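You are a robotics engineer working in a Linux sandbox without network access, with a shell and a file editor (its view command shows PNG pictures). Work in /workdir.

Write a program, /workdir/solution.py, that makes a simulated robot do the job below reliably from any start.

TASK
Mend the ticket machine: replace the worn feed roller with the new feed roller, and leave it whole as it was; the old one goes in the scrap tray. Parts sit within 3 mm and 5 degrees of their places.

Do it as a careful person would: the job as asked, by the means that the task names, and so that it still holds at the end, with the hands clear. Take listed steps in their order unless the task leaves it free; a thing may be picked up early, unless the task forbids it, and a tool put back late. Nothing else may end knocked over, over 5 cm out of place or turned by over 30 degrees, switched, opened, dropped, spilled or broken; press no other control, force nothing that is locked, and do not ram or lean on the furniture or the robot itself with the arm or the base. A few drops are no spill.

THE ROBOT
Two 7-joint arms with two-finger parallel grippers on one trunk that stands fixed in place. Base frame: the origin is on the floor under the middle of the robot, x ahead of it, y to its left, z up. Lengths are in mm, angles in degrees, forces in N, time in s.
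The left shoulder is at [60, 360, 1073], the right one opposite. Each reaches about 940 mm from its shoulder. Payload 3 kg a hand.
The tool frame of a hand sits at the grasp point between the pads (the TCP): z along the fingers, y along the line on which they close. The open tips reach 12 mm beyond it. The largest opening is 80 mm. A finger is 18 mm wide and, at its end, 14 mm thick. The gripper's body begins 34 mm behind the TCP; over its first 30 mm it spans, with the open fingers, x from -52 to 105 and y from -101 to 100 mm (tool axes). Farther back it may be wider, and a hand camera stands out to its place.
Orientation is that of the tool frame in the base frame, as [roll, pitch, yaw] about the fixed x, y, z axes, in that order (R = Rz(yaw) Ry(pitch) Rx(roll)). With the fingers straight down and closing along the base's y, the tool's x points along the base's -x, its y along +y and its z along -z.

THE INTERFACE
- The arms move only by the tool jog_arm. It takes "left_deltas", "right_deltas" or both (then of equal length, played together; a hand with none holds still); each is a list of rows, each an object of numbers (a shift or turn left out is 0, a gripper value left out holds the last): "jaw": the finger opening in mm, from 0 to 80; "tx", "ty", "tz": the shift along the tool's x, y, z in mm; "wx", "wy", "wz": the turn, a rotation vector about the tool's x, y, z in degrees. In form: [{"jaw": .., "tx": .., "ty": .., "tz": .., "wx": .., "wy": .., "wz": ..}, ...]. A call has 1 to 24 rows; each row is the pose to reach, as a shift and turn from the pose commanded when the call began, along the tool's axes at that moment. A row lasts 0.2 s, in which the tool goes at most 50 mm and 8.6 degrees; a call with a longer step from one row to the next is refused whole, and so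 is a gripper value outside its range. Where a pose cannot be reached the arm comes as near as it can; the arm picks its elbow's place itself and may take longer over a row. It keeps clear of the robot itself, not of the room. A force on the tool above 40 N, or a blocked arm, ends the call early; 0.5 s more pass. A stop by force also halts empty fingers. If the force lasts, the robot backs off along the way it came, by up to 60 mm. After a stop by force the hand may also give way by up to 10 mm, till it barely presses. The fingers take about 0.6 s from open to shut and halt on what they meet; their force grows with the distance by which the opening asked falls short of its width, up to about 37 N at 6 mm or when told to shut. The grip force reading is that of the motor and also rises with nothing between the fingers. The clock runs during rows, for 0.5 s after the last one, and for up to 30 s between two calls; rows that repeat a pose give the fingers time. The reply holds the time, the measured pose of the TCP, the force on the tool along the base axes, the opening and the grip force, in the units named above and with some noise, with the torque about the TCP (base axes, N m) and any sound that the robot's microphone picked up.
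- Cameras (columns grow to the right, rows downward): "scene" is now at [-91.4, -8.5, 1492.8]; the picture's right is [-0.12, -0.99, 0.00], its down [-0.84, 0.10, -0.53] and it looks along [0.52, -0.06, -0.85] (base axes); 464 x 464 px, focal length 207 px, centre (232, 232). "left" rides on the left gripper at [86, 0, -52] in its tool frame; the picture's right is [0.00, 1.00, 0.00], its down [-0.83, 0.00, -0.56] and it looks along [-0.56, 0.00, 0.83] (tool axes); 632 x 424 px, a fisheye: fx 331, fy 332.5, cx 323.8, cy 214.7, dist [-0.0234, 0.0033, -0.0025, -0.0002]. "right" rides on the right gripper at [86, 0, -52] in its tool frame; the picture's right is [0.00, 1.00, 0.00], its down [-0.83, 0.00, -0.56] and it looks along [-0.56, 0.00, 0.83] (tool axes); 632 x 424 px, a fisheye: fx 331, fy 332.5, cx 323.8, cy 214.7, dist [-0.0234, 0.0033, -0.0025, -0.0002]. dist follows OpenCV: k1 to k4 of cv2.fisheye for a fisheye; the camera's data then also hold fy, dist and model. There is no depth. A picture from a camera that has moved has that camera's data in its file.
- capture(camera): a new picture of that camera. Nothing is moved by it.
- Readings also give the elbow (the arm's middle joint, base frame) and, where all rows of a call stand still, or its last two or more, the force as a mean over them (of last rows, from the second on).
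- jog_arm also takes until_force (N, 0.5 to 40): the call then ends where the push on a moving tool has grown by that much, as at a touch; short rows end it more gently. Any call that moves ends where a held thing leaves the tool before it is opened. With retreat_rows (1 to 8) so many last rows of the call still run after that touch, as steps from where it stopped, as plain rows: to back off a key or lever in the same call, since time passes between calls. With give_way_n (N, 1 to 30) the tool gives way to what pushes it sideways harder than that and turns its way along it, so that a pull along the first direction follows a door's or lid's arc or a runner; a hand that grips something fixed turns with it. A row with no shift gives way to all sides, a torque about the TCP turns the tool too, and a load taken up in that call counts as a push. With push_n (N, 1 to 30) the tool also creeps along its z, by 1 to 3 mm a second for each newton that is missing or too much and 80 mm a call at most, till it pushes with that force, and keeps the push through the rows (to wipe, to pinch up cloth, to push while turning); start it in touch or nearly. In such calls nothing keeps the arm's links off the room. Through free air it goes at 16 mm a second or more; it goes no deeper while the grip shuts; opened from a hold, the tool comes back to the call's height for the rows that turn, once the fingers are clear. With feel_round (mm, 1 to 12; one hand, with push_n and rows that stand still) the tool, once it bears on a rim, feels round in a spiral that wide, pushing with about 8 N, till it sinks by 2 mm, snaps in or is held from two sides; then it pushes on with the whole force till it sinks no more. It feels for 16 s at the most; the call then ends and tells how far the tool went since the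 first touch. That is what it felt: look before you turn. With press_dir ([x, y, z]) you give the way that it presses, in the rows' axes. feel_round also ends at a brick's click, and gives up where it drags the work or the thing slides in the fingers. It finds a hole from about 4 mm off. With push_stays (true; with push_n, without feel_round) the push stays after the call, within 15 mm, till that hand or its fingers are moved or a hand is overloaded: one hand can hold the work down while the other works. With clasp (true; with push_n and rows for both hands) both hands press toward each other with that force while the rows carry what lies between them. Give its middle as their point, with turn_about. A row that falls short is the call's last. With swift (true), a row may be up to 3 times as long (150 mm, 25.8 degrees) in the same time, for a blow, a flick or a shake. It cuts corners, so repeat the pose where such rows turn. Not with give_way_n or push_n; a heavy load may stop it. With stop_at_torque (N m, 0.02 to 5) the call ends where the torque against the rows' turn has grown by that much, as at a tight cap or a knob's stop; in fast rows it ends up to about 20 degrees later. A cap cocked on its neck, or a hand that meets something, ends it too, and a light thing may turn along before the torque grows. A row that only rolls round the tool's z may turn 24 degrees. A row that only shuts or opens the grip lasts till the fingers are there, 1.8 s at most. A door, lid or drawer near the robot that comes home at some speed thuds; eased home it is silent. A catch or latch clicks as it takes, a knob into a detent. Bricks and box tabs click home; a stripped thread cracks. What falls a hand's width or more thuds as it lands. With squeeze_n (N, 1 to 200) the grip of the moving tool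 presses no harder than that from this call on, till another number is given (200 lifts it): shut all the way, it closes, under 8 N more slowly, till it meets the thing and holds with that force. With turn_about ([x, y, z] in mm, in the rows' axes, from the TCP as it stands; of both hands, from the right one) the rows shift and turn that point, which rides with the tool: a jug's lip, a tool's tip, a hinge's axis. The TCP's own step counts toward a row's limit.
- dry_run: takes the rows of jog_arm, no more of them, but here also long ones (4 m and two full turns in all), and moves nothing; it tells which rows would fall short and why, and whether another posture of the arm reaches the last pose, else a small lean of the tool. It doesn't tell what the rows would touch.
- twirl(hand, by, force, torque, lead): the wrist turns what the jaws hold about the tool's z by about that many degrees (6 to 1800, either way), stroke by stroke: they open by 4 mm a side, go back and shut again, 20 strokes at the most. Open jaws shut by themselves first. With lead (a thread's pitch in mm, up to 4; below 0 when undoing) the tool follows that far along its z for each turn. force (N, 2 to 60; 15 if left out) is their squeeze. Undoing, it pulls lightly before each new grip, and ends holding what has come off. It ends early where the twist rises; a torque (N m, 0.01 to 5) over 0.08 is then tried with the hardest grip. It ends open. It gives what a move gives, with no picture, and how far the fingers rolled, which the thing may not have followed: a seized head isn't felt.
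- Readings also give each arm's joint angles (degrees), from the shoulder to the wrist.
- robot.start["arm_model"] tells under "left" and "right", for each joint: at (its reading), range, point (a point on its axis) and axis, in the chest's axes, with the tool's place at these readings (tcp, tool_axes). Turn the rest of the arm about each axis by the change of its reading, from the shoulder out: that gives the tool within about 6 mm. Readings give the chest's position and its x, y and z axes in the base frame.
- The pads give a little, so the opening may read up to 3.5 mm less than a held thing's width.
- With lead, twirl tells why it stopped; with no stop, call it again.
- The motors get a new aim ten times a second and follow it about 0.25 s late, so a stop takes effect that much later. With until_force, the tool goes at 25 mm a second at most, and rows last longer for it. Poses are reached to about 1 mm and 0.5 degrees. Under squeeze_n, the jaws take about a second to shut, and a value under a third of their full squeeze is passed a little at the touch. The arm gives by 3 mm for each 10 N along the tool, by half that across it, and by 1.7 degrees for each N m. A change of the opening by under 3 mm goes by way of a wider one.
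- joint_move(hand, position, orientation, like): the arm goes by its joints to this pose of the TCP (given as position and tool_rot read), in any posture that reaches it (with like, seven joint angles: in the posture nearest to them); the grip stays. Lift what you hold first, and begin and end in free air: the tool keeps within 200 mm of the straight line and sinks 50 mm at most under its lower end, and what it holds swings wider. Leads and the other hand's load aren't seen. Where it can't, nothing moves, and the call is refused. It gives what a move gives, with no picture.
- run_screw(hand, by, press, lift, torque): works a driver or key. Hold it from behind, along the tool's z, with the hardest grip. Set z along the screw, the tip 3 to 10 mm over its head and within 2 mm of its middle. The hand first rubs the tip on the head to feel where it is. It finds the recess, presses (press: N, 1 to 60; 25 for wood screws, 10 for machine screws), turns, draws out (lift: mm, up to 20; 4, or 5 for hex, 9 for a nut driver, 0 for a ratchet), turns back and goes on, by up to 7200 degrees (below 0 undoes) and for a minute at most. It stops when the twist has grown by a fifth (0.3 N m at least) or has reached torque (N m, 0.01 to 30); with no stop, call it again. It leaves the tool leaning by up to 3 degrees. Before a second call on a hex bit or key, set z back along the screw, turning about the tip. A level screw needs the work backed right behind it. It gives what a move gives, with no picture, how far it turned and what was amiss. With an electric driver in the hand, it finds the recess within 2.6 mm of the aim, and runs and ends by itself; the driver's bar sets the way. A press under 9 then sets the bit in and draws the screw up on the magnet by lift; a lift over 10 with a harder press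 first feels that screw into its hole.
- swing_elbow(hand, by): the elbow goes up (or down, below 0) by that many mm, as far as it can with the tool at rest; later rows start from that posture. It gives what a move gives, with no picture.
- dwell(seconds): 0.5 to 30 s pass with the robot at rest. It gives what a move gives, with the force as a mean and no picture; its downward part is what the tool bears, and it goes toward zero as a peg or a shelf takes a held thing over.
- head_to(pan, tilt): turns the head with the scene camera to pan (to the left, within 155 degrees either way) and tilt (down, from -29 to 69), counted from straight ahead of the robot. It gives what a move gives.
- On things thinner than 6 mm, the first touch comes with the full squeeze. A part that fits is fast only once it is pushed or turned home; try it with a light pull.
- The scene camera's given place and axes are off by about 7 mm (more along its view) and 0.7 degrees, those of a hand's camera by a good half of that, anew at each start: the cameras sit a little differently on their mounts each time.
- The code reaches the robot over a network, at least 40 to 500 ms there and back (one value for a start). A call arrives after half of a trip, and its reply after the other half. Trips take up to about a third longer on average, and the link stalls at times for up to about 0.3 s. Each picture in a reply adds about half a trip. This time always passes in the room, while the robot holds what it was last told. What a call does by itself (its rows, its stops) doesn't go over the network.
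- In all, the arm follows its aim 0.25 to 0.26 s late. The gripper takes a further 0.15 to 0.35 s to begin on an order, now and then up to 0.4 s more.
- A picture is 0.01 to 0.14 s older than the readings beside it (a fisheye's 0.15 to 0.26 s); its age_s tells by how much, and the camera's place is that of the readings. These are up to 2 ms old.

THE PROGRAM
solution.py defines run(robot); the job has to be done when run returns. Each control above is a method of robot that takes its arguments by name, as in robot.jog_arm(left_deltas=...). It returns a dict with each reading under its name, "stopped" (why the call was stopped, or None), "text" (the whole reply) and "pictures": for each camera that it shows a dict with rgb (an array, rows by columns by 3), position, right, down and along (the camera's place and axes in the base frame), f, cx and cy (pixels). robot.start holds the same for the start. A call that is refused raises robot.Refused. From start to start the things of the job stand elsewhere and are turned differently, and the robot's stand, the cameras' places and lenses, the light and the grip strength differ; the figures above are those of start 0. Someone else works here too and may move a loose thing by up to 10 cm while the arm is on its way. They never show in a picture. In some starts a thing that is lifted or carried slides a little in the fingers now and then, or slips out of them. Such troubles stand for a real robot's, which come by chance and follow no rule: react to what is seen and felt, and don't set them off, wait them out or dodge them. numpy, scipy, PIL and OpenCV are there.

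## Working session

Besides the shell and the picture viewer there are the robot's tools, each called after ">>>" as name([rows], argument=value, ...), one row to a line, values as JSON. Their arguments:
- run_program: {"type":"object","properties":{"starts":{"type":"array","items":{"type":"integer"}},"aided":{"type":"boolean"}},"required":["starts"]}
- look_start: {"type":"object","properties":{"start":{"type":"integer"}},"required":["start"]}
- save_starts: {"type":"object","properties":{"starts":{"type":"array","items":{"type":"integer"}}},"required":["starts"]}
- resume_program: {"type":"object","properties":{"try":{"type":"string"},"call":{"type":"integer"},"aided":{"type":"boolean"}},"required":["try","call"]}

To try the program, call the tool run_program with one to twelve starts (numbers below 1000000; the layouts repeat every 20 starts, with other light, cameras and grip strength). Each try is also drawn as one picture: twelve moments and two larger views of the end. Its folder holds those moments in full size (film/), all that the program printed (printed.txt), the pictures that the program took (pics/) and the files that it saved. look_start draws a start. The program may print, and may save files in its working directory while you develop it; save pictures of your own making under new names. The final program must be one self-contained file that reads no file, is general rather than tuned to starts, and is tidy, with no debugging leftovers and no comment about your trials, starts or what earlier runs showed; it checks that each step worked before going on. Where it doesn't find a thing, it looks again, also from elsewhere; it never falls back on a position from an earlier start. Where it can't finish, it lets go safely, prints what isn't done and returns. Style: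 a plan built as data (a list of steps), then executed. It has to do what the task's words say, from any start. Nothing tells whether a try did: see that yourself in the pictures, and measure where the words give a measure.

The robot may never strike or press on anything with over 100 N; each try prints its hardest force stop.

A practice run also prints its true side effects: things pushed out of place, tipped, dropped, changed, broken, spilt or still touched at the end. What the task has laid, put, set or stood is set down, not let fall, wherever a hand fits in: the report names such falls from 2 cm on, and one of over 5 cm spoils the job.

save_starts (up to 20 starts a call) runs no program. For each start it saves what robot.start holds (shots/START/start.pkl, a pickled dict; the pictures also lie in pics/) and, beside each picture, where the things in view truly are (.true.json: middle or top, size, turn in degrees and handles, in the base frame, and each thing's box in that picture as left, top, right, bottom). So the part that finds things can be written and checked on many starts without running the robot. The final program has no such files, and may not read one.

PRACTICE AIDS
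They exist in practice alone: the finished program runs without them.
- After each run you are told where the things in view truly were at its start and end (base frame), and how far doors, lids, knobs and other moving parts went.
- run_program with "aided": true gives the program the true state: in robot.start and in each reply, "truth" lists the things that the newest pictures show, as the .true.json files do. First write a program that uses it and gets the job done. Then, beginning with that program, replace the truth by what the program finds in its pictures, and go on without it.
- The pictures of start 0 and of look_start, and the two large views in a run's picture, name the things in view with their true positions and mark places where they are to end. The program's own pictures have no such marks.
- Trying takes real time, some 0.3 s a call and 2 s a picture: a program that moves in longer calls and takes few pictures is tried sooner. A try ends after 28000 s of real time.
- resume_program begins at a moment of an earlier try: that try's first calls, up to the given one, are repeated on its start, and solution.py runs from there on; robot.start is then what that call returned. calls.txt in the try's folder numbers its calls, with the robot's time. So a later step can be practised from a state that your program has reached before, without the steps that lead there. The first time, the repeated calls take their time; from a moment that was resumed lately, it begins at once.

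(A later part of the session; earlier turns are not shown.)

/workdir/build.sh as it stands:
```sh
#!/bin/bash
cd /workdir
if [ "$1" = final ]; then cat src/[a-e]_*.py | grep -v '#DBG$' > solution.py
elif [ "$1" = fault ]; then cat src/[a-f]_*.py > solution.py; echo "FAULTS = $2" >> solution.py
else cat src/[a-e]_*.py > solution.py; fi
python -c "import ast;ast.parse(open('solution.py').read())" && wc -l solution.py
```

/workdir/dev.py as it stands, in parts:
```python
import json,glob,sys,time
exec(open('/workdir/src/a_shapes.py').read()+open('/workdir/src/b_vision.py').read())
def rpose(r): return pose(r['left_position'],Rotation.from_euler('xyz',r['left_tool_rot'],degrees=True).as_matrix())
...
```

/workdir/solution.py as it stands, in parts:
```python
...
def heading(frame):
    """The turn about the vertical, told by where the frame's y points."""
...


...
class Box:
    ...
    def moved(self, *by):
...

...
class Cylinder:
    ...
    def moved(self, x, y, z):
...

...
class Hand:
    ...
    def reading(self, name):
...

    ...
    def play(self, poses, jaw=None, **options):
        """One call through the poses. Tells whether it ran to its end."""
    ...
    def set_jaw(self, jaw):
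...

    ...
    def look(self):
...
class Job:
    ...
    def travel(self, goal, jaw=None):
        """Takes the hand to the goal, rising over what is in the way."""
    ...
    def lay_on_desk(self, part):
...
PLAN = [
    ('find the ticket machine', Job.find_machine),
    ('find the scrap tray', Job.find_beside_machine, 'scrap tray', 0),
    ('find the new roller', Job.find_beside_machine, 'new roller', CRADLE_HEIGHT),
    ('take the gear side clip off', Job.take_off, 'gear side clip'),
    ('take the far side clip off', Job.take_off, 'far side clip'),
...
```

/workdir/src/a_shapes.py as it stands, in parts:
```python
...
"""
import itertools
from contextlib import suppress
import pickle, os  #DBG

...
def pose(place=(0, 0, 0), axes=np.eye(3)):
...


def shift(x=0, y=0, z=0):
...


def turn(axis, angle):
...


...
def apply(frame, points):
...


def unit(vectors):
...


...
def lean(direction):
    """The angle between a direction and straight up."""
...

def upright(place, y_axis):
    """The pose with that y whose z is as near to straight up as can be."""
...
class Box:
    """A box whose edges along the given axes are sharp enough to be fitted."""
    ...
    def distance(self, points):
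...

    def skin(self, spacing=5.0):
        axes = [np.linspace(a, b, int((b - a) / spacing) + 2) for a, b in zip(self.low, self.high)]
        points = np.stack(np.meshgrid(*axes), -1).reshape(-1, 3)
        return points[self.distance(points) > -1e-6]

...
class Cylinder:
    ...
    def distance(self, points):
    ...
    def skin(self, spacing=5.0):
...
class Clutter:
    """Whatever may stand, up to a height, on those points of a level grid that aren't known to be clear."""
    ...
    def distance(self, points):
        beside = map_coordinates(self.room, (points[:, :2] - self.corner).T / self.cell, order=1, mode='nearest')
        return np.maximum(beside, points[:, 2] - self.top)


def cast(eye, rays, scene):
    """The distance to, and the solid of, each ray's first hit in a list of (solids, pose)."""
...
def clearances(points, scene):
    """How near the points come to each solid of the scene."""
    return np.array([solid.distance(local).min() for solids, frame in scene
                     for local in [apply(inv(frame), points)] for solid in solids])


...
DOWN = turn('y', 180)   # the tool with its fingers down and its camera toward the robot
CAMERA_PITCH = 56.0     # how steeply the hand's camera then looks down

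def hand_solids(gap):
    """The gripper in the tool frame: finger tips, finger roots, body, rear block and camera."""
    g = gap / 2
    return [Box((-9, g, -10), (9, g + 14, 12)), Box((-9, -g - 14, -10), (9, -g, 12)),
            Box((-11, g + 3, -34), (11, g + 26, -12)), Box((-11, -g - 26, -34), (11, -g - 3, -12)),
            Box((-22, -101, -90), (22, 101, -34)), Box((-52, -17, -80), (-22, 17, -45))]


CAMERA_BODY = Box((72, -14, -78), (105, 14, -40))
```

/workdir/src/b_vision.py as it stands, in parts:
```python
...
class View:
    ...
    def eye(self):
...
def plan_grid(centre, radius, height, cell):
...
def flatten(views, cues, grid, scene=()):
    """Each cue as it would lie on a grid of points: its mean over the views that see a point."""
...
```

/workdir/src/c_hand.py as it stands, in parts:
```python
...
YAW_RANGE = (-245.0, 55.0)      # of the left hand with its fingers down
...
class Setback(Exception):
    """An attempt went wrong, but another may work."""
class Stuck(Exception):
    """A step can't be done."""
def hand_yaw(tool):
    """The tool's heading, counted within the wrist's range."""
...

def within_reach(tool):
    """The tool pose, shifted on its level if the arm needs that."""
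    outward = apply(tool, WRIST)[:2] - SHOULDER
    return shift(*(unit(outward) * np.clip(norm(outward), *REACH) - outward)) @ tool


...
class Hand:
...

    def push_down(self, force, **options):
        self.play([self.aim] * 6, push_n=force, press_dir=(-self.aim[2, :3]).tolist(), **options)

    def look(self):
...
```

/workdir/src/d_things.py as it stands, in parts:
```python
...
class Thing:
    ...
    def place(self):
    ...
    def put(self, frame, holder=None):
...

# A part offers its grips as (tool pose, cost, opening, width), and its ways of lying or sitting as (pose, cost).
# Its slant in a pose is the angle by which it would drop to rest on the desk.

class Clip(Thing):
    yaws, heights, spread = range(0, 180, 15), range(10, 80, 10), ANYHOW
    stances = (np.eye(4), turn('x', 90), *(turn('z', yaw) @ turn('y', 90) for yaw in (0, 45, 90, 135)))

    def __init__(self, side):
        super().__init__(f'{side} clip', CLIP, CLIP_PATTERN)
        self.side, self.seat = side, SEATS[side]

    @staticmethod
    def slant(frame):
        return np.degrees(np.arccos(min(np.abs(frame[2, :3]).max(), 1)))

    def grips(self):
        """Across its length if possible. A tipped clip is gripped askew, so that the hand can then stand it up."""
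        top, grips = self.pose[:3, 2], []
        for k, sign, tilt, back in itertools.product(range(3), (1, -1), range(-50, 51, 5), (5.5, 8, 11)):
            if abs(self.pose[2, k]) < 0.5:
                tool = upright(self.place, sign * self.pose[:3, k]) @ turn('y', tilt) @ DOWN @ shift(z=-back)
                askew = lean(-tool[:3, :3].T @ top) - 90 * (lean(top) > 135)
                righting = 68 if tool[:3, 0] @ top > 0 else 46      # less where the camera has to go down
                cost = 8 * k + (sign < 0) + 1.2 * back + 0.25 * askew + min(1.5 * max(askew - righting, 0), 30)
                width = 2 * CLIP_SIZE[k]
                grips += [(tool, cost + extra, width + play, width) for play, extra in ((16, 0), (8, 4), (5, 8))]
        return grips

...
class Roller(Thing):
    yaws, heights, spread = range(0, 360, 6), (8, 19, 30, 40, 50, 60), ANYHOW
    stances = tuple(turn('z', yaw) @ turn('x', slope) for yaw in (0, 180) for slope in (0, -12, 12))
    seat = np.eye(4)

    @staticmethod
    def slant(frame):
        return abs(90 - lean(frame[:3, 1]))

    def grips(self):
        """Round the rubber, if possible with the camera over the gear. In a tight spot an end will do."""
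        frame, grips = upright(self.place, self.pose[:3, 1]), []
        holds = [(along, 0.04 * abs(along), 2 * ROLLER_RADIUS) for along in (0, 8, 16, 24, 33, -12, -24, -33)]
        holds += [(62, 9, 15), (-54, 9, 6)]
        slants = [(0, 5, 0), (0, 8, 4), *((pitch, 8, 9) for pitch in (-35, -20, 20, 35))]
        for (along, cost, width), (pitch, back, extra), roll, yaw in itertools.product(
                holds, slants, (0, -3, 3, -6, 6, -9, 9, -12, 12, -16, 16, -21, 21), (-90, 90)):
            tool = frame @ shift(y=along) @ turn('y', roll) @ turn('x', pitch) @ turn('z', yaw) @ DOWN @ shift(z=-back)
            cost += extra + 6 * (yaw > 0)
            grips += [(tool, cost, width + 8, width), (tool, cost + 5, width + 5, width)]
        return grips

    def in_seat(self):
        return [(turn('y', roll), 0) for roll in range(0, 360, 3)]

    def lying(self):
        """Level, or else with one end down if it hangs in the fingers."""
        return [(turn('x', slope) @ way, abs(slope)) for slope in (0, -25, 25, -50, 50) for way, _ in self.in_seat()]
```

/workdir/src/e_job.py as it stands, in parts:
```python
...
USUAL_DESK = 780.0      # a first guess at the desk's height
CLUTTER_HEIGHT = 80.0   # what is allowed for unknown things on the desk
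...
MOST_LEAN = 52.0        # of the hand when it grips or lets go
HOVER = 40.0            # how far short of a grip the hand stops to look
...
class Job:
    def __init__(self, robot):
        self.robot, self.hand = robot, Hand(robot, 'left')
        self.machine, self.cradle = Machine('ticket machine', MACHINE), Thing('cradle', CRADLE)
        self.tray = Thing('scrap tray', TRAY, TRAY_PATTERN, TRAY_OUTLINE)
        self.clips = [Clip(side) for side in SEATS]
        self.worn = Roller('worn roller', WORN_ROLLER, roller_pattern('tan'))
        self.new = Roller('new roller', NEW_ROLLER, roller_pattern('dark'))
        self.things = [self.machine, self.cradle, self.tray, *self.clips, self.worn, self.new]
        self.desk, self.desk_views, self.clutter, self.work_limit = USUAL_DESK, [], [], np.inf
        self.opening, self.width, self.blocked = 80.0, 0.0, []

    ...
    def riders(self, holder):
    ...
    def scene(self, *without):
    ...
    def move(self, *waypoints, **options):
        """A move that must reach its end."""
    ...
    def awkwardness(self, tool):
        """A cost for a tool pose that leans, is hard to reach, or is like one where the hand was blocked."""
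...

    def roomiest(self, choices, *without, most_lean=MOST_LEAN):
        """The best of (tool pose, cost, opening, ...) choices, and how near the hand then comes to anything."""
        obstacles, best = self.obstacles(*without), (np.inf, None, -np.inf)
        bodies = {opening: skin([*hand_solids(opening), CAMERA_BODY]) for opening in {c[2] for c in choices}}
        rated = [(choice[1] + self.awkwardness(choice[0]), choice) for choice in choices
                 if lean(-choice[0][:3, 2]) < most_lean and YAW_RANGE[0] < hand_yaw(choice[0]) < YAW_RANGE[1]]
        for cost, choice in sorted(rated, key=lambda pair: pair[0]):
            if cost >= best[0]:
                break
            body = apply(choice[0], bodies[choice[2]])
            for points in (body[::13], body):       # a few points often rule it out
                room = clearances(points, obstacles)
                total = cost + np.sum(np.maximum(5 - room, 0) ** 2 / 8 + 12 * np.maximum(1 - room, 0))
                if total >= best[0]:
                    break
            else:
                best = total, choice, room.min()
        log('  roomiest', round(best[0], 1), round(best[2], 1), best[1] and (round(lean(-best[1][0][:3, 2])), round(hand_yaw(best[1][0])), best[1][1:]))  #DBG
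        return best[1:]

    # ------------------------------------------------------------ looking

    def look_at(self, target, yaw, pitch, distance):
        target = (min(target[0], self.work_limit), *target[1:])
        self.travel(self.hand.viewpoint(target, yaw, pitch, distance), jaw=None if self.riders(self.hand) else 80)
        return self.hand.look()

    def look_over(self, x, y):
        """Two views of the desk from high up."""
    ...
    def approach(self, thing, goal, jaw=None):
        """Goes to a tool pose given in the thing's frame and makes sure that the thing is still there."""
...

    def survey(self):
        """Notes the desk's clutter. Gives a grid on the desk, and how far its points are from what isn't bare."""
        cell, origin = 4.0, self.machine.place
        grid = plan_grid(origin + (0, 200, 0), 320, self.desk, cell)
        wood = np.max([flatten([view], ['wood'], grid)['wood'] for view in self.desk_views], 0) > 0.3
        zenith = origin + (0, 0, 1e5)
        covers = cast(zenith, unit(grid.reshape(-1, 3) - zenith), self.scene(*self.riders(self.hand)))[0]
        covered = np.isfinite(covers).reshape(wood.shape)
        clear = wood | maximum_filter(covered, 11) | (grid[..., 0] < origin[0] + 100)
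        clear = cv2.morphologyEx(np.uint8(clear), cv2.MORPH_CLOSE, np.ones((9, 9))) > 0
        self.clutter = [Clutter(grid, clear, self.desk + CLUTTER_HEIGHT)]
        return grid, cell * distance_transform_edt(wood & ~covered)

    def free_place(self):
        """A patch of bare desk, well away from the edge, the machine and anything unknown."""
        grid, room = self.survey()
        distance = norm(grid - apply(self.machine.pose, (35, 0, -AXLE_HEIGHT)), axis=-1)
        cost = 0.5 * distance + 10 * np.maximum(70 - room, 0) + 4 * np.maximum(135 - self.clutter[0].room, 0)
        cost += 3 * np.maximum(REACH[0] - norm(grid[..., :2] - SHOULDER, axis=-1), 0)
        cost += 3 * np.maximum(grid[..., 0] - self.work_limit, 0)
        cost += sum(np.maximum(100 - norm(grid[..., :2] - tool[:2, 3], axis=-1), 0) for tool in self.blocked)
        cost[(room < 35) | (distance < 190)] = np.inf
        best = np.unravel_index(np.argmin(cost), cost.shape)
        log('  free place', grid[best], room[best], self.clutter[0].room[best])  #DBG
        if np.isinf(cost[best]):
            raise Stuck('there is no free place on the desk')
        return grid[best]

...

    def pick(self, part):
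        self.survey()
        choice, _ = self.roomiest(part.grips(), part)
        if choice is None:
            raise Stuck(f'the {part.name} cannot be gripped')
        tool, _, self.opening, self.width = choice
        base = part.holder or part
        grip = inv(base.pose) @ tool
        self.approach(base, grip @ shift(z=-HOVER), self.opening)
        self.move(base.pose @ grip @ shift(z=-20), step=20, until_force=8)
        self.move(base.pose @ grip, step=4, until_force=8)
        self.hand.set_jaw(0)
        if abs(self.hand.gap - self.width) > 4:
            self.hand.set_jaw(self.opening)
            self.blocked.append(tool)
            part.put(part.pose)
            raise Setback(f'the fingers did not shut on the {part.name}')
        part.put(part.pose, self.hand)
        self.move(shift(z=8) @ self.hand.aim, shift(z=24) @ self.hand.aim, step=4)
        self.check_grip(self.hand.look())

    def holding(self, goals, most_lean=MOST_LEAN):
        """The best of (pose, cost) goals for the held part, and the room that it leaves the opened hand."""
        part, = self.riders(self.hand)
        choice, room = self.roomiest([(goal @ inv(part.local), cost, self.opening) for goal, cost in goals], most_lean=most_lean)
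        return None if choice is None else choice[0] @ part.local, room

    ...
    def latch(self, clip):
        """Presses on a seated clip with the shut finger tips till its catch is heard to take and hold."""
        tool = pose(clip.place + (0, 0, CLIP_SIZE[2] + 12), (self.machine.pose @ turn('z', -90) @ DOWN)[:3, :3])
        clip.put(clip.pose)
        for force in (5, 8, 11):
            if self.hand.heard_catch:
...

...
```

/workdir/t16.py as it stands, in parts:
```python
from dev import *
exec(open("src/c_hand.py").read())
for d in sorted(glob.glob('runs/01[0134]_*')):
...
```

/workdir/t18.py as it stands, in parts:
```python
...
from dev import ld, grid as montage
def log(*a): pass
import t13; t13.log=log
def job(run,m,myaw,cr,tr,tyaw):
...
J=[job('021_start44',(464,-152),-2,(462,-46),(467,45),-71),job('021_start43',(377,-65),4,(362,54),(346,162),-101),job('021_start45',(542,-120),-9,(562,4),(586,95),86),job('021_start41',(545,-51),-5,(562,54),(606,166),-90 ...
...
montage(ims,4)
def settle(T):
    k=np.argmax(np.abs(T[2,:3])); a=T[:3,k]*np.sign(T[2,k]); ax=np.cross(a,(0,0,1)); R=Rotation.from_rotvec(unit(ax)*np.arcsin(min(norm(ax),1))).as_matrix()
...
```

View /workdir/a.png

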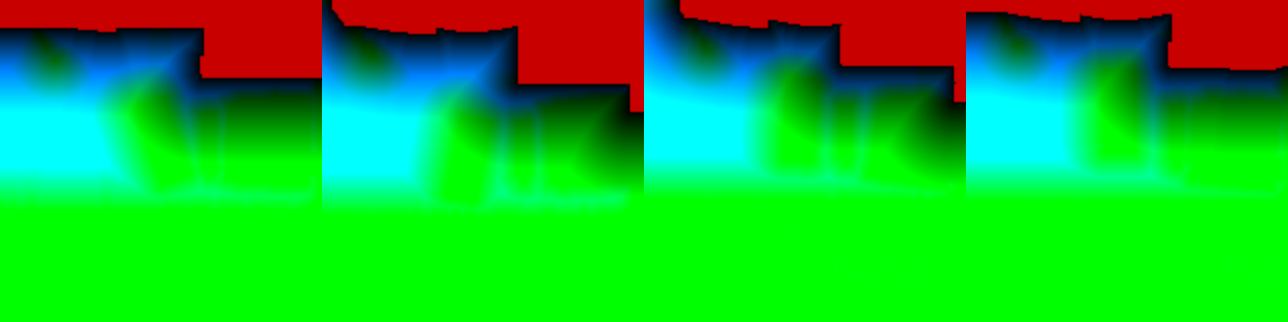

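```bash
cd /workdir && python - <<'E'
def sub(f,a,b):
    s=open(f).read(); assert s.count(a)==1,(f,a,s.count(a)); open(f,'w').write(s.replace(a,b))
def between(f,a,b,new):
    s=open(f).read(); i=s.index(a); j=s.index(b,i); open(f,'w').write(s[:i]+new+s[j:])
a='src/a_shapes.py'; c='src/c_hand.py'; d='src/d_things.py'; e='src/e_job.py'
between(e,"    def roomiest","    # ------------------------------------------------------------ looking",'''    def roomiest(self, choices, *without, most_lean=MOST_LEAN):
        """The best of some Choices, and how near the hand then comes to anything."""
        obstacles, best = self.obstacles(*without), (np.inf, None, -np.inf)
        bodies = {opening: skin([*hand_solids(opening), CAMERA_BODY]) for opening in {c.opening for c in choices}}
        rated = [(choice.cost + self.awkwardness(choice.tool), choice) for choice in choices
                 if lean(-choice.tool[:3, 2]) < most_lean and YAW_RANGE[0] < hand_yaw(choice.tool) < YAW_RANGE[1]]
        for cost, choice in sorted(rated, key=lambda pair: pair[0]):
            if cost >= best[0]:
                break
            body = apply(choice.tool, bodies[choice.opening])
            if choice.stroke is not None:
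                body = np.vstack([body + share * choice.stroke for share in (0, 0.5, 1)])
            for points in (body[::13], body):       # a few points often rule it out
                room = clearances(points, obstacles)
                total = cost + np.sum(np.maximum(5 - room, 0) ** 2 / 8 + 12 * np.maximum(1 - room, 0))
                if total >= best[0]:
                    break
            else:
                best = total, choice, room.min()
        log('  roomiest', round(best[0], 1), round(best[2], 1), best[1] and (round(lean(-best[1][0][:3, 2])), round(hand_yaw(best[1][0])), best[1][1:]))  #DBG
        return best[1:]

''')
sub(a,"import itertools\n","import itertools\nfrom collections import namedtuple\n")
sub(d,"# A part offers its grips as (tool pose, cost, opening, width), and its ways of lying or sitting as (pose, cost).\n",
"""# A way to grip a part of some width, to let it go, or to push it by some stroke
Choice = namedtuple('Choice', 'tool cost opening width stroke', defaults=(None, None))


# A part offers its grips as Choices, and its ways of lying or sitting as (pose, cost).
""")
sub(d,"grips += [(tool, cost + extra, width + play, width) for play","grips += [Choice(tool, cost + extra, width + play, width) for play")
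sub(d,"grips += [(tool, cost, width + 8, width), (tool, cost + 5, width + 5, width)]","grips += [Choice(tool, cost, width + 8, width), Choice(tool, cost + 5, width + 5, width)]")
sub(e,"""self.roomiest([(goal @ inv(part.local), cost, self.opening) for goal, cost in goals], most_lean=most_lean)
        return None if choice is None else choice[0] @ part.local, room""","""self.roomiest(choices, most_lean=most_lean)
        return None if choice is None else choice.tool @ part.local, room""")
sub(e,"""        part, = self.riders(self.hand)
""","""        part, = self.riders(self.hand)
        choices = [Choice(goal @ inv(part.local), cost, self.opening) for goal, cost in goals]
""")
between(e,"    def survey","    def free_place",'''    def survey(self):
        """Maps where the desk ends, and its clutter. Gives a grid on it, and the room on bare desk at each point."""
        cell, origin = 4.0, self.machine.place
        grid = plan_grid(origin + (0, 200, 0), 320, self.desk, cell)
        wood = np.max([flatten([view], ['wood'], grid)['wood'] for view in self.desk_views], 0) > 0.3
        zenith = origin + (0, 0, 1e5)
        covers = cast(zenith, unit(grid.reshape(-1, 3) - zenith), self.scene(*self.riders(self.hand)))[0]
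        covered = np.isfinite(covers).reshape(wood.shape)
        clear = cv2.morphologyEx(np.uint8(wood | covered), cv2.MORPH_CLOSE, np.ones((11, 11))) > 0
        self.margins = Clutter(grid, clear, np.inf)
        self.clutter = [Clutter(grid, clear | (grid[..., 0] < origin[0] + 115), self.desk + CLUTTER_HEIGHT)]
        return grid, cell * distance_transform_edt(wood & ~covered)

''')
sub(e,'''        self.desk, self.desk_views, self.clutter, self.work_limit = USUAL_DESK, [], [], np.inf
''','''        self.desk, self.desk_views, self.work_limit = USUAL_DESK, [], np.inf
        self.margins, self.clutter = None, []
''')
between(e,"    def pick(self","        base = part.holder or part",'''    def strokes(self, part):
        """The level shifts along its axes that would keep a part on the desk and leave room to grip it."""
        start, points, strokes = part.pose, apply(part.pose, skin(part.solids)) + (0, 0, 2), []
        ways = [sign * unit(axis * (1, 1, 0)) for axis in start[:3, :3].T if abs(axis[2]) < 0.75 for sign in (1, -1)]
        for way in ways:
            for length in (15, 30, 45):
                swept = np.vstack([points + step * way for step in range(5, length + 1, 5)])
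                part.put(pose(length * way) @ start)
                if clearances(swept, self.obstacles(part)).min() < -1.5 or self.margins.distance(part.place[None]) < 25:
                    break
                if self.roomiest(part.grips(), part)[1] > 0.5:
                    strokes.append(length * way)
                    break
        part.put(start)
        return strokes

    def pushes(self, part):
        points, pushes = apply(part.pose, skin(part.solids)) - part.place, []
        for stroke in self.strokes(part):
            behind = -(points @ unit(stroke)).min() + 3
            for yaw, aside, tilt, back in itertools.product((0, 90, 180, 270), (0, 5, -5), (0, 15, -15), (8, 11)):
                tips = upright(part.place, unit(stroke)) @ shift(aside, -behind - (9 if yaw % 180 else 14))
                tool = tips @ turn('y', tilt) @ turn('z', yaw) @ DOWN @ shift(z=-back)
                pushes.append(Choice(tool, 0.1 * norm(stroke) + 0.5 * abs(aside), 0, stroke=stroke + 6 * unit(stroke)))
        return pushes

    def push_free(self, part):
        """Pushes a part with the shut finger tips out of a tight spot, if there is a way to."""
        push, room = self.roomiest(self.pushes(part), part)
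        if room > 0:
            log('  ! push', push.stroke, room)  #DBG
            self.approach(part, inv(part.pose) @ push.tool @ shift(z=-HOVER), push.opening)
            self.move(push.tool, step=4, until_force=6)
            self.hand.move(pose(push.stroke) @ push.tool, step=3, until_force=5)
            part.put(pose(self.hand.pose[:3, 3] - push.tool[:3, 3]) @ part.pose)
            raise Setback(f'the {part.name} had to be pushed free')

    def pick(self, part):
        self.survey()
        choice, room = self.roomiest(part.grips(), part)
        if room < 0 and part.holder is None:
            self.push_free(part)
        if choice is None:
            raise Stuck(f'the {part.name} cannot be gripped')
        tool, self.opening, self.width = choice.tool, choice.opening, choice.width
''')
E
./build.sh; python - <<'E'
s=open('/workdir/t18.py').read()
s=s[:s.index('def settle')]+'''
def tight(j,part,T):
    part.put(T); j.survey(); t=time.time(); ch,room=j.roomiest(part.grips(),part); t1=time.time()
    st=j.strokes(part); t2=time.time(); j.strokes=lambda p:st; p,r=j.roomiest(j.pushes(part),part); del j.strokes
    print(f'room {room:.1f} {t1-t:.0f}s strokes',[s.round().tolist() for s in st],f'{t2-t1:.0f}s',p and (p.stroke.round(),round(r,1),round(hand_yaw(p.tool)),round(lean(-p.tool[:3,2]))))
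j=J[0]; c=j.clips[0]
tight(j,c,shift(483.5,-52,793.1)@turn('z',4)@turn('x',90)); tight(j,c,shift(440,-45,793.1)@turn('z',20)@turn('x',90)); tight(j,c,shift(450,-71,790)@turn('z',0))
c.local=None
j=J[2]; c=j.clips[0]; tight(j,c,shift(548,-114,828.2)@turn('z',83)@turn('x',90)); c.local=None
j.new.put(j.cradle.pose); tight(j,j.worn,shift(563,28,788.4)@turn('z',86)@shift(0,-5))
j=job('017_start2',(462,-110),3,(462,4),(483,109),-96); tight(j,j.new,shift(450,-20,788.4)@turn('z',91.5)@shift(0,-5))
tight(j,j.new,shift(470,-20,788.4)@turn('z',-88.5)@shift(0,-5))
ims=[]
for j in J:
    ims.append(cv2.resize(np.dstack([np.clip(j.margins.room*3,0,255),(j.margins.room>25)*120,(j.clutter[0].room<0)*200]).astype(np.uint8)[::-1,::-1],None,fx=2,fy=2))
montage(ims,4)
'''
open('/workdir/t19.py','w').write(s)
E
python t19.py
```

```text
1299 solution.py
[405.02 133.22 780.  ] 0.35
[462.09 240.56 780.  ] 0.34
[543.43 201.48 780.  ] 0.34
[506.13 264.05 780.  ] 0.34
room -2.6 3s strokes [[-15.0, -1.0, -0.0], [-2.0, 30.0, -0.0]] 7s (array([-21.,  -1.,  -0.]), np.float64(-8.3), 4, 15)
room -2.6 3s strokes [[14.0, 5.0, 0.0]] 4s (array([20.,  7.,  0.]), np.float64(-3.5), -70, 15)
room 0.0 2s strokes [[15.0, 0.0, 0.0], [-15.0, -0.0, -0.0]] 2s (array([-21.,  -0.,  -0.]), np.float64(2.0), -90, 15)
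room -1.6 3s strokes [[-2.0, -15.0, -0.0]] 6s (array([ -3., -21.,  -0.]), np.float64(-4.9), -7, 0)
room -1.5 12s strokes [[1.0, 15.0, 0.0], [-15.0, 1.0, 0.0]] 16s (array([-21.,   1.,   0.]), np.float64(-2.6), -4, 15)
room -4.7 11s strokes [[-30.0, -1.0, 0.0]] 42s (array([-36.,  -1.,   0.]), np.float64(-14.8), 2, 15)
room -3.2 11s strokes [[-45.0, -1.0, -0.0]] 45s (array([-51.,  -1.,  -0.]), np.float64(-14.7), 2, 15)
```

View /workdir/a.png

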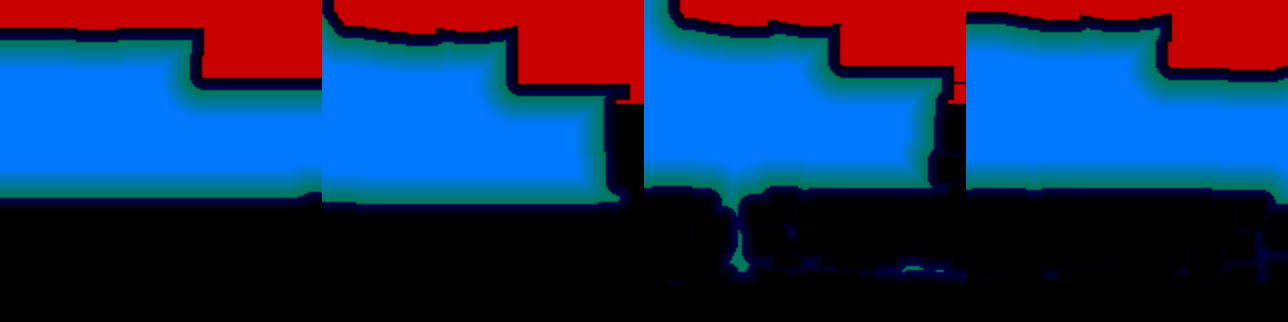

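```bash
cd /workdir && cat src/[a-e]_*.py > solution.py && cat >> solution.py <<'E'

def run(robot):
    job = Job(robot); h = job.hand
    for title, action, *args in PLAN[:4]: action(job, *args)
    def true(key, near):
        h.look(); t = min((t for t in h.truth if key in t['name'] and 'centre' in t), key=lambda t: norm(t['centre'] - near)); return np.array(t['centre']), t['yaw'], t['tilt']
    def drag(part, key, top, yaw, stroke, force, **kw):
        p0 = true(key, part.place); c = p0[0]
        tool = shift(c[0], c[1], c[2] + top + 12) @ turn('z', yaw) @ DOWN
        job.travel(shift(z=30) @ tool, 0); h.move(shift(z=5) @ tool, step=6); h.move(shift(z=-4) @ tool, step=1.5, until_force=2)
        a = h.aim
        h.play([pose(np.array(stroke) * k / 15) @ a for k in range(1, 16)], push_n=force, **kw); f = h.reading('force'); moved = h.pose[:3, 3] - a[:3, 3]
        h.move(shift(z=45) @ h.pose, step=8); h.set_jaw(60)
        p1 = true(key, c); part.put(pose(p1[0] - c) @ part.pose)
        print(key, 'yaw', yaw, 'force', force, 'hand', moved.round(), 'part', p1[0] - c, p0[1:], p1[1:], 'F', f, h.reply['stopped'])
    clip = job.clips[0]
    drag(clip, 'clip', 10, -90, (25, 0, 0), 2); drag(clip, 'clip', 10, -90, (-25, 0, 0), 5); drag(clip, 'clip', 10, -90, (0, 25, 0), 2)
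    job.pick(job.new); job.lay_on_desk(job.new)
    ax = job.new.pose[:3, 1]; yaw = heading(job.new.pose); yaw = yaw if -200 < yaw < 0 else yaw - 180
    drag(job.new, 'new feed', 8.4, yaw, 25 * ax, 2); drag(job.new, 'new feed', 8.4, yaw, -25 * ax, 5); drag(job.new, 'new feed', 8.4, yaw, 25 * ax, 1)
E
```

```text
(no output)
```

>>> run_program(starts=[1], aided=true)

```text
start 1: the program ran to its end; ended at 169 s after 87 calls; force stops 0; side effects: none; picture: runs/022_start1/film.png
truly, at the start (base frame, mm): ticket machine middle [545.0, -51.0, 824.0], turned -95.0 degrees; new feed roller middle [562.0, 54.0, 799.0], turned -90.0 degrees; bearing clip middle [514.0, 1.0, 846.0], turned -95.0 degrees; bearing clip middle [505.0, -97.0, 846.0], turned -95.0 degrees; worn feed roller middle [510.0, -43.0, 831.0], turned -167.0 degrees; kiosk scrap top [606.0, 166.0, 784.0], turned -90.0 degrees; scrap tray middle [606.0, 166.0, 791.0], turned -90.0 degrees; parcel scale tare button middle [726.0, -100.0, 844.0], slid to -0.0 (shut 0.0, open 2.0); rubber stamp middle [810.0, -310.0, 909.0], turned -80.0 degrees; ink pad middle [830.0, -450.0, 878.0], turned -90.0 degrees
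truly, at the end (base frame, mm): ticket machine middle [545.0, -51.0, 824.0], turned -95.0 degrees; new feed roller middle [596.0, 278.0, 788.0], turned -180.0 degrees; bearing clip middle [503.0, 285.0, 790.0], turned -90.0 degrees; bearing clip middle [505.0, -97.0, 846.0], turned -95.0 degrees; worn feed roller middle [510.0, -43.0, 831.0], turned -5.0 degrees; kiosk scrap top [606.0, 166.0, 784.0], turned -90.0 degrees; scrap tray middle [606.0, 166.0, 791.0], turned -90.0 degrees; parcel scale tare button middle [726.0, -100.0, 844.0], slid to -0.0 (shut 0.0, open 2.0); parcel scale middle [845.0, -40.0, 970.0], turned -90.0 degrees
truly, parts that move: parcel scale tare button slides from 0 (shut) to 2 (open) mm: -0 at the start, -0 to -0 on the way, -0 at the end
clip yaw -90 force 2 hand [25.  1.  0.] part [22.  0.  0.] (-90.0, 0) (-90.0, 0) F [-1.2, -0.1, 3.1] None
clip yaw -90 force 5 hand [-24.   0.   0.] part [-25.   1.   0.] (-90.0, 0) (-90.0, 0) F [1.4, 1.1, 4.3] None
clip yaw -90 force 2 hand [ 1. 24.  0.] part [ 0. 22.  0.] (-90.0, 0) (-90.0, 0) F [1.3, 0.1, 3.1] None
new feed yaw -179.6990909082829 force 2 hand [ 0. 25.  0.] part [ 0. 16.  0.] (-180.0, 90) (-180.0, 90) F [0.9, -1.7, 2.9] None
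new feed yaw -179.6990909082829 force 5 hand [  0. -23.   0.] part [  1. -19.   0.] (-180.0, 90) (-180.0, 90) F [-0.2, 3.7, 4.8] None
new feed yaw -179.6990909082829 force 1 hand [-0. 25.  0.] part [0. 9. 0.] (-180.0, 90) (-180.0, 90) F [0.5, 0.0, -0.9] None
```

```bash
cd /workdir && python - <<'E'
def sub(f,a,b):
    s=open(f).read(); assert s.count(a)==1,(f,a,s.count(a)); open(f,'w').write(s.replace(a,b))
def between(f,a,b,new):
    s=open(f).read(); i=s.index(a); j=s.index(b,i); open(f,'w').write(s[:i]+new+s[j:])
a='src/a_shapes.py'; c='src/c_hand.py'; d='src/d_things.py'; e='src/e_job.py'
between(e,"    def strokes(self","        if choice is None:\n            raise Stuck(f'the {part.name} cannot be gripped",'''    def strokes(self, part):
        """The shortest level shifts of a part, each way, that keep it on the desk and leave room to grip it."""
        start, points, strokes = part.pose, apply(part.pose, skin(part.solids)) + (0, 0, 2), []
        axes = [axis for axis in start[:3, part.slides_along].T if abs(axis[2]) < 0.75]
        for way in [sign * unit(axis * (1, 1, 0)) for axis in axes for sign in (1, -1)]:
            for length in (15, 25, 35, 50):
                swept = np.vstack([points + step * way for step in range(5, length + 1, 5)])
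                part.put(pose(length * way) @ start)
                if clearances(swept, self.obstacles(part)).min() < -1.5 or self.margins.distance(part.place[None]) < 25:
                    break
                if self.roomiest(part.grips(), part)[1] > 0.9:
                    strokes.append((length + 4) * way)
                    break
        part.put(start)
        return strokes

    def drag_free(self, part):
        """Drags a part out of a tight spot, with the shut finger tips on its top, if there is a way to."""
        points, drags = apply(part.pose, skin(part.solids)) - part.place, []
        for stroke, share, tilt, yaw in itertools.product(
                self.strokes(part), (0, 0.4, -0.4), (0, 15, -15), range(0, 360, 45)):
            tips = upright(part.place, unit(stroke)) @ shift(y=share * (points @ unit(stroke)).max())
            tips = tips @ shift(z=points[:, 2].max() + 0.2 * abs(tilt)) @ turn('y', tilt) @ turn('z', yaw)
            drags.append(Choice(tips @ DOWN @ shift(z=-TIPS), 0.1 * norm(stroke) + 5 * abs(share), 0, stroke=stroke))
        drag, room = self.roomiest(drags, part)
        if room > 0:
            log('  ! drag', drag.stroke, room)  #DBG
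            self.approach(part, inv(part.pose) @ shift(z=HOVER) @ drag.tool, drag.opening)
            self.move(shift(z=7) @ drag.tool, step=6, until_force=6)
            self.hand.move(shift(z=-6) @ drag.tool, step=1.5, until_force=2)
            self.hand.push_down(4, drag.stroke)
            part.put(pose(drag.stroke) @ part.pose)
            raise Setback(f'the {part.name} had to be dragged free')

    def pick(self, part):
        self.survey()
        choice, room = self.roomiest(part.grips(), part)
        if room < 0 and part.holder is None:
            self.drag_free(part)
''')
sub(c,'''    def push_down(self, force, **options):
        self.play([self.aim] * 6, push_n=force, press_dir=(-self.aim[2, :3]).tolist(), **options)
''','''    def push_down(self, force, stroke=np.zeros(3), **options):
        """Presses straight down, and goes along the stroke meanwhile."""
        poses = [pose(share * stroke) @ self.aim for share in np.linspace(0, 1, 6 + int(norm(stroke) / 4))]
        self.play(poses, push_n=force, press_dir=(-self.aim[2, :3]).tolist(), **options)
''')
sub(a,'''CAMERA_PITCH = 56.0 ''','''TIPS = 12.0             # how far the fingers reach beyond the tool's origin
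CAMERA_PITCH = 56.0 ''')
sub(a,"[Box((-9, g, -10), (9, g + 14, 12)), Box((-9, -g - 14, -10), (9, -g, 12)),","[Box((-9, g, -10), (9, g + 14, TIPS)), Box((-9, -g - 14, -10), (9, -g, TIPS)),")
sub(e,"CLIP_SIZE[2] + 12)","CLIP_SIZE[2] + TIPS)")
sub(d,"or to push it by some stroke","or to drag it by some stroke")
sub(d,'''    stances = (np.eye(4), turn('x', 90), *(turn('z', yaw) @ turn('y', 90) for yaw in (0, 45, 90, 135)))
''','''    stances = (np.eye(4), turn('x', 90), *(turn('z', yaw) @ turn('y', 90) for yaw in (0, 45, 90, 135)))
    slides_along = [0, 1, 2]
''')
sub(d,"    seat = np.eye(4)\n","    seat, slides_along = np.eye(4), [1]\n")
E
./build.sh; python - <<'E'
s=open('/workdir/t19.py').read()
i=s.index('def tight'); k=s.index('j=J[0]; c=')
s=s[:i]+'''
class Done(Exception): pass
def tight(j,part,T):
    part.put(T); j.survey(); t=time.time(); ch,room=j.roomiest(part.grips(),part); last=[]
    def rm(*a,**k): last[:]=Job.roomiest(j,*a,**k); return tuple(last)
    def ap(*a): raise Done
    j.roomiest=rm; j.approach=ap
    try: j.drag_free(part)
    except Done: pass
    p,r=last
    print(f'room {room:.1f} {time.time()-t:.0f}s',p and (p.stroke.round(),round(r,1),round(hand_yaw(p.tool)),round(lean(-p.tool[:3,2]))))
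'''+s[k:s.rindex('ims=[]')]
open('/workdir/t19.py','w').write(s.replace('def log(*a): pass','def log(*a): pass\nglobals()["log"]=log'))
E
python t19.py | grep -v "roomiest\|drag"
```

```text
1300 solution.py
[405.02 133.22 780.  ] 0.47
[462.09 240.56 780.  ] 0.48
[543.43 201.48 780.  ] 0.48
[506.13 264.05 780.  ] 0.37
room -2.6 13s (array([-19.,  -1.,  -0.]), np.float64(6.3), -86, 0)
room -2.6 8s (array([27., 10.,  0.]), np.float64(4.4), -25, 0)
room 0.0 6s (array([19.,  0.,  0.]), np.float64(1.8), -90, 15)
room -1.6 9s (array([ -2., -19.,  -0.]), np.float64(6.9), -7, 0)
room -1.5 19s (array([-19.,   1.,   0.]), np.float64(5.5), -94, 0)
room -4.7 61s (array([-29.,  -1.,   0.]), np.float64(1.8), -88, 0)
room -3.2 81s (array([-39.,  -1.,  -0.]), np.float64(1.4), -88, 15)
```

```bash
cd /workdir && python - <<'E'
def sub(f,a,b):
    s=open(f).read(); assert s.count(a)==1,(f,a,s.count(a)); open(f,'w').write(s.replace(a,b))
def between(f,a,b,new):
    s=open(f).read(); i=s.index(a); j=s.index(b,i); open(f,'w').write(s[:i]+new+s[j:])
a='src/a_shapes.py'; c='src/c_hand.py'; d='src/d_things.py'; e='src/e_job.py'
between(e,"    def roomiest","        log('  roomiest'",'''    def roomiest(self, choices, *without, most_lean=MOST_LEAN):
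        """The best of some Choices, and how near the hand then comes to anything."""
        def swept(choice, spacing):
            body = apply(choice.tool, bodies[choice.opening][::spacing])
            return body if choice.stroke is None else np.vstack([body + k * choice.stroke for k in (0, 0.5, 1)])

        choices = [c for c in choices if lean(-c.tool[:3, 2]) < most_lean and is_in_range(c.tool)]
        if not choices:
            return None, -np.inf
        bodies = {opening: skin([*hand_solids(opening), CAMERA_BODY]) for opening in {c.opening for c in choices}}
        obstacles, best = self.obstacles(*without), (np.inf, None, -np.inf)
        costs = np.array([choice.cost + self.awkwardness(choice.tool) for choice in choices])
        at_least = costs + crowding(clearances(np.array([swept(choice, 13) for choice in choices]), obstacles))
        for k in np.argsort(at_least):
            if at_least[k] < best[0]:
                room = clearances(swept(choices[k], 1), obstacles)
                best = min(best, (costs[k] + crowding(room), choices[k], room.min()), key=lambda rated: rated[0])
''')
sub(a,'''    """How near the points come to each solid of the scene."""
    return np.array([solid.distance(local).min() for solids, frame in scene
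                     for local in [apply(inv(frame), points)] for solid in solids])
''','''    """How near the points, or each set of points, come to each solid of the scene."""
    return np.array([solid.distance(local).min(-1) for solids, frame in scene
                     for local in [apply(inv(frame), points)] for solid in solids])


def crowding(room):
    """A cost for clearances that are small or lacking."""
    return np.sum(np.maximum(5 - room, 0) ** 2 / 8 + 12 * np.maximum(1 - room, 0), axis=0)
''')
sub(a,'''        beside = map_coordinates(self.room, (points[:, :2] - self.corner).T / self.cell, order=1, mode='nearest')
        return np.maximum(beside, points[:, 2] - self.top)
''','''        cells = np.moveaxis(points[..., :2] - self.corner, -1, 0) / self.cell
        return np.maximum(map_coordinates(self.room, cells, order=1, mode='nearest'), points[..., 2] - self.top)
''')
sub(c,'''def within_reach''','''def is_in_range(tool):
    return YAW_RANGE[0] < hand_yaw(tool) < YAW_RANGE[1]


def within_reach''')
sub(a,"def skin(self, spacing=5.0):\n        axes = [np.linspace(a, b, int((b - a) / spacing) + 2)","def skin(self, spacing=5.0):\n        axes = [np.linspace(a, b, round((b - a) / spacing) + 2)")
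E
./build.sh; python t19.py | grep -v "roomiest\|drag"; ./build.sh fault "[[('drop','gear side clip',1,(0.0,0.9)),('drop','far side clip',1,(0.2,0.9)),('drop','gear side clip',2,(0.3,0.9)),('drop','far side clip',2,(0.3,0.8))],[('drop','worn roller',1,(0.1,0.8)),('drop','new roller',1,(0.1,0.8))]]"
```

```text
1307 solution.py
[405.02 133.22 780.  ] 0.43
[462.09 240.56 780.  ] 0.44
[543.43 201.48 780.  ] 0.44
[506.13 264.05 780.  ] 0.5
room -2.3 10s (array([-19.,  -1.,  -0.]), np.float64(6.3), -86, 0)
room -2.6 7s (array([27., 10.,  0.]), np.float64(4.4), -25, 0)
room 0.0 9s (array([19.,  0.,  0.]), np.float64(1.8), -90, 15)
room -1.7 11s (array([ -2., -19.,  -0.]), np.float64(6.9), -7, 0)
room -1.5 15s (array([-19.,   1.,   0.]), np.float64(5.5), -94, 0)
room -2.1 38s (array([-29.,  -1.,   0.]), np.float64(1.8), -88, 0)
room -3.2 36s (array([-39.,  -1.,  -0.]), np.float64(1.5), -88, 15)
1348 solution.py
```

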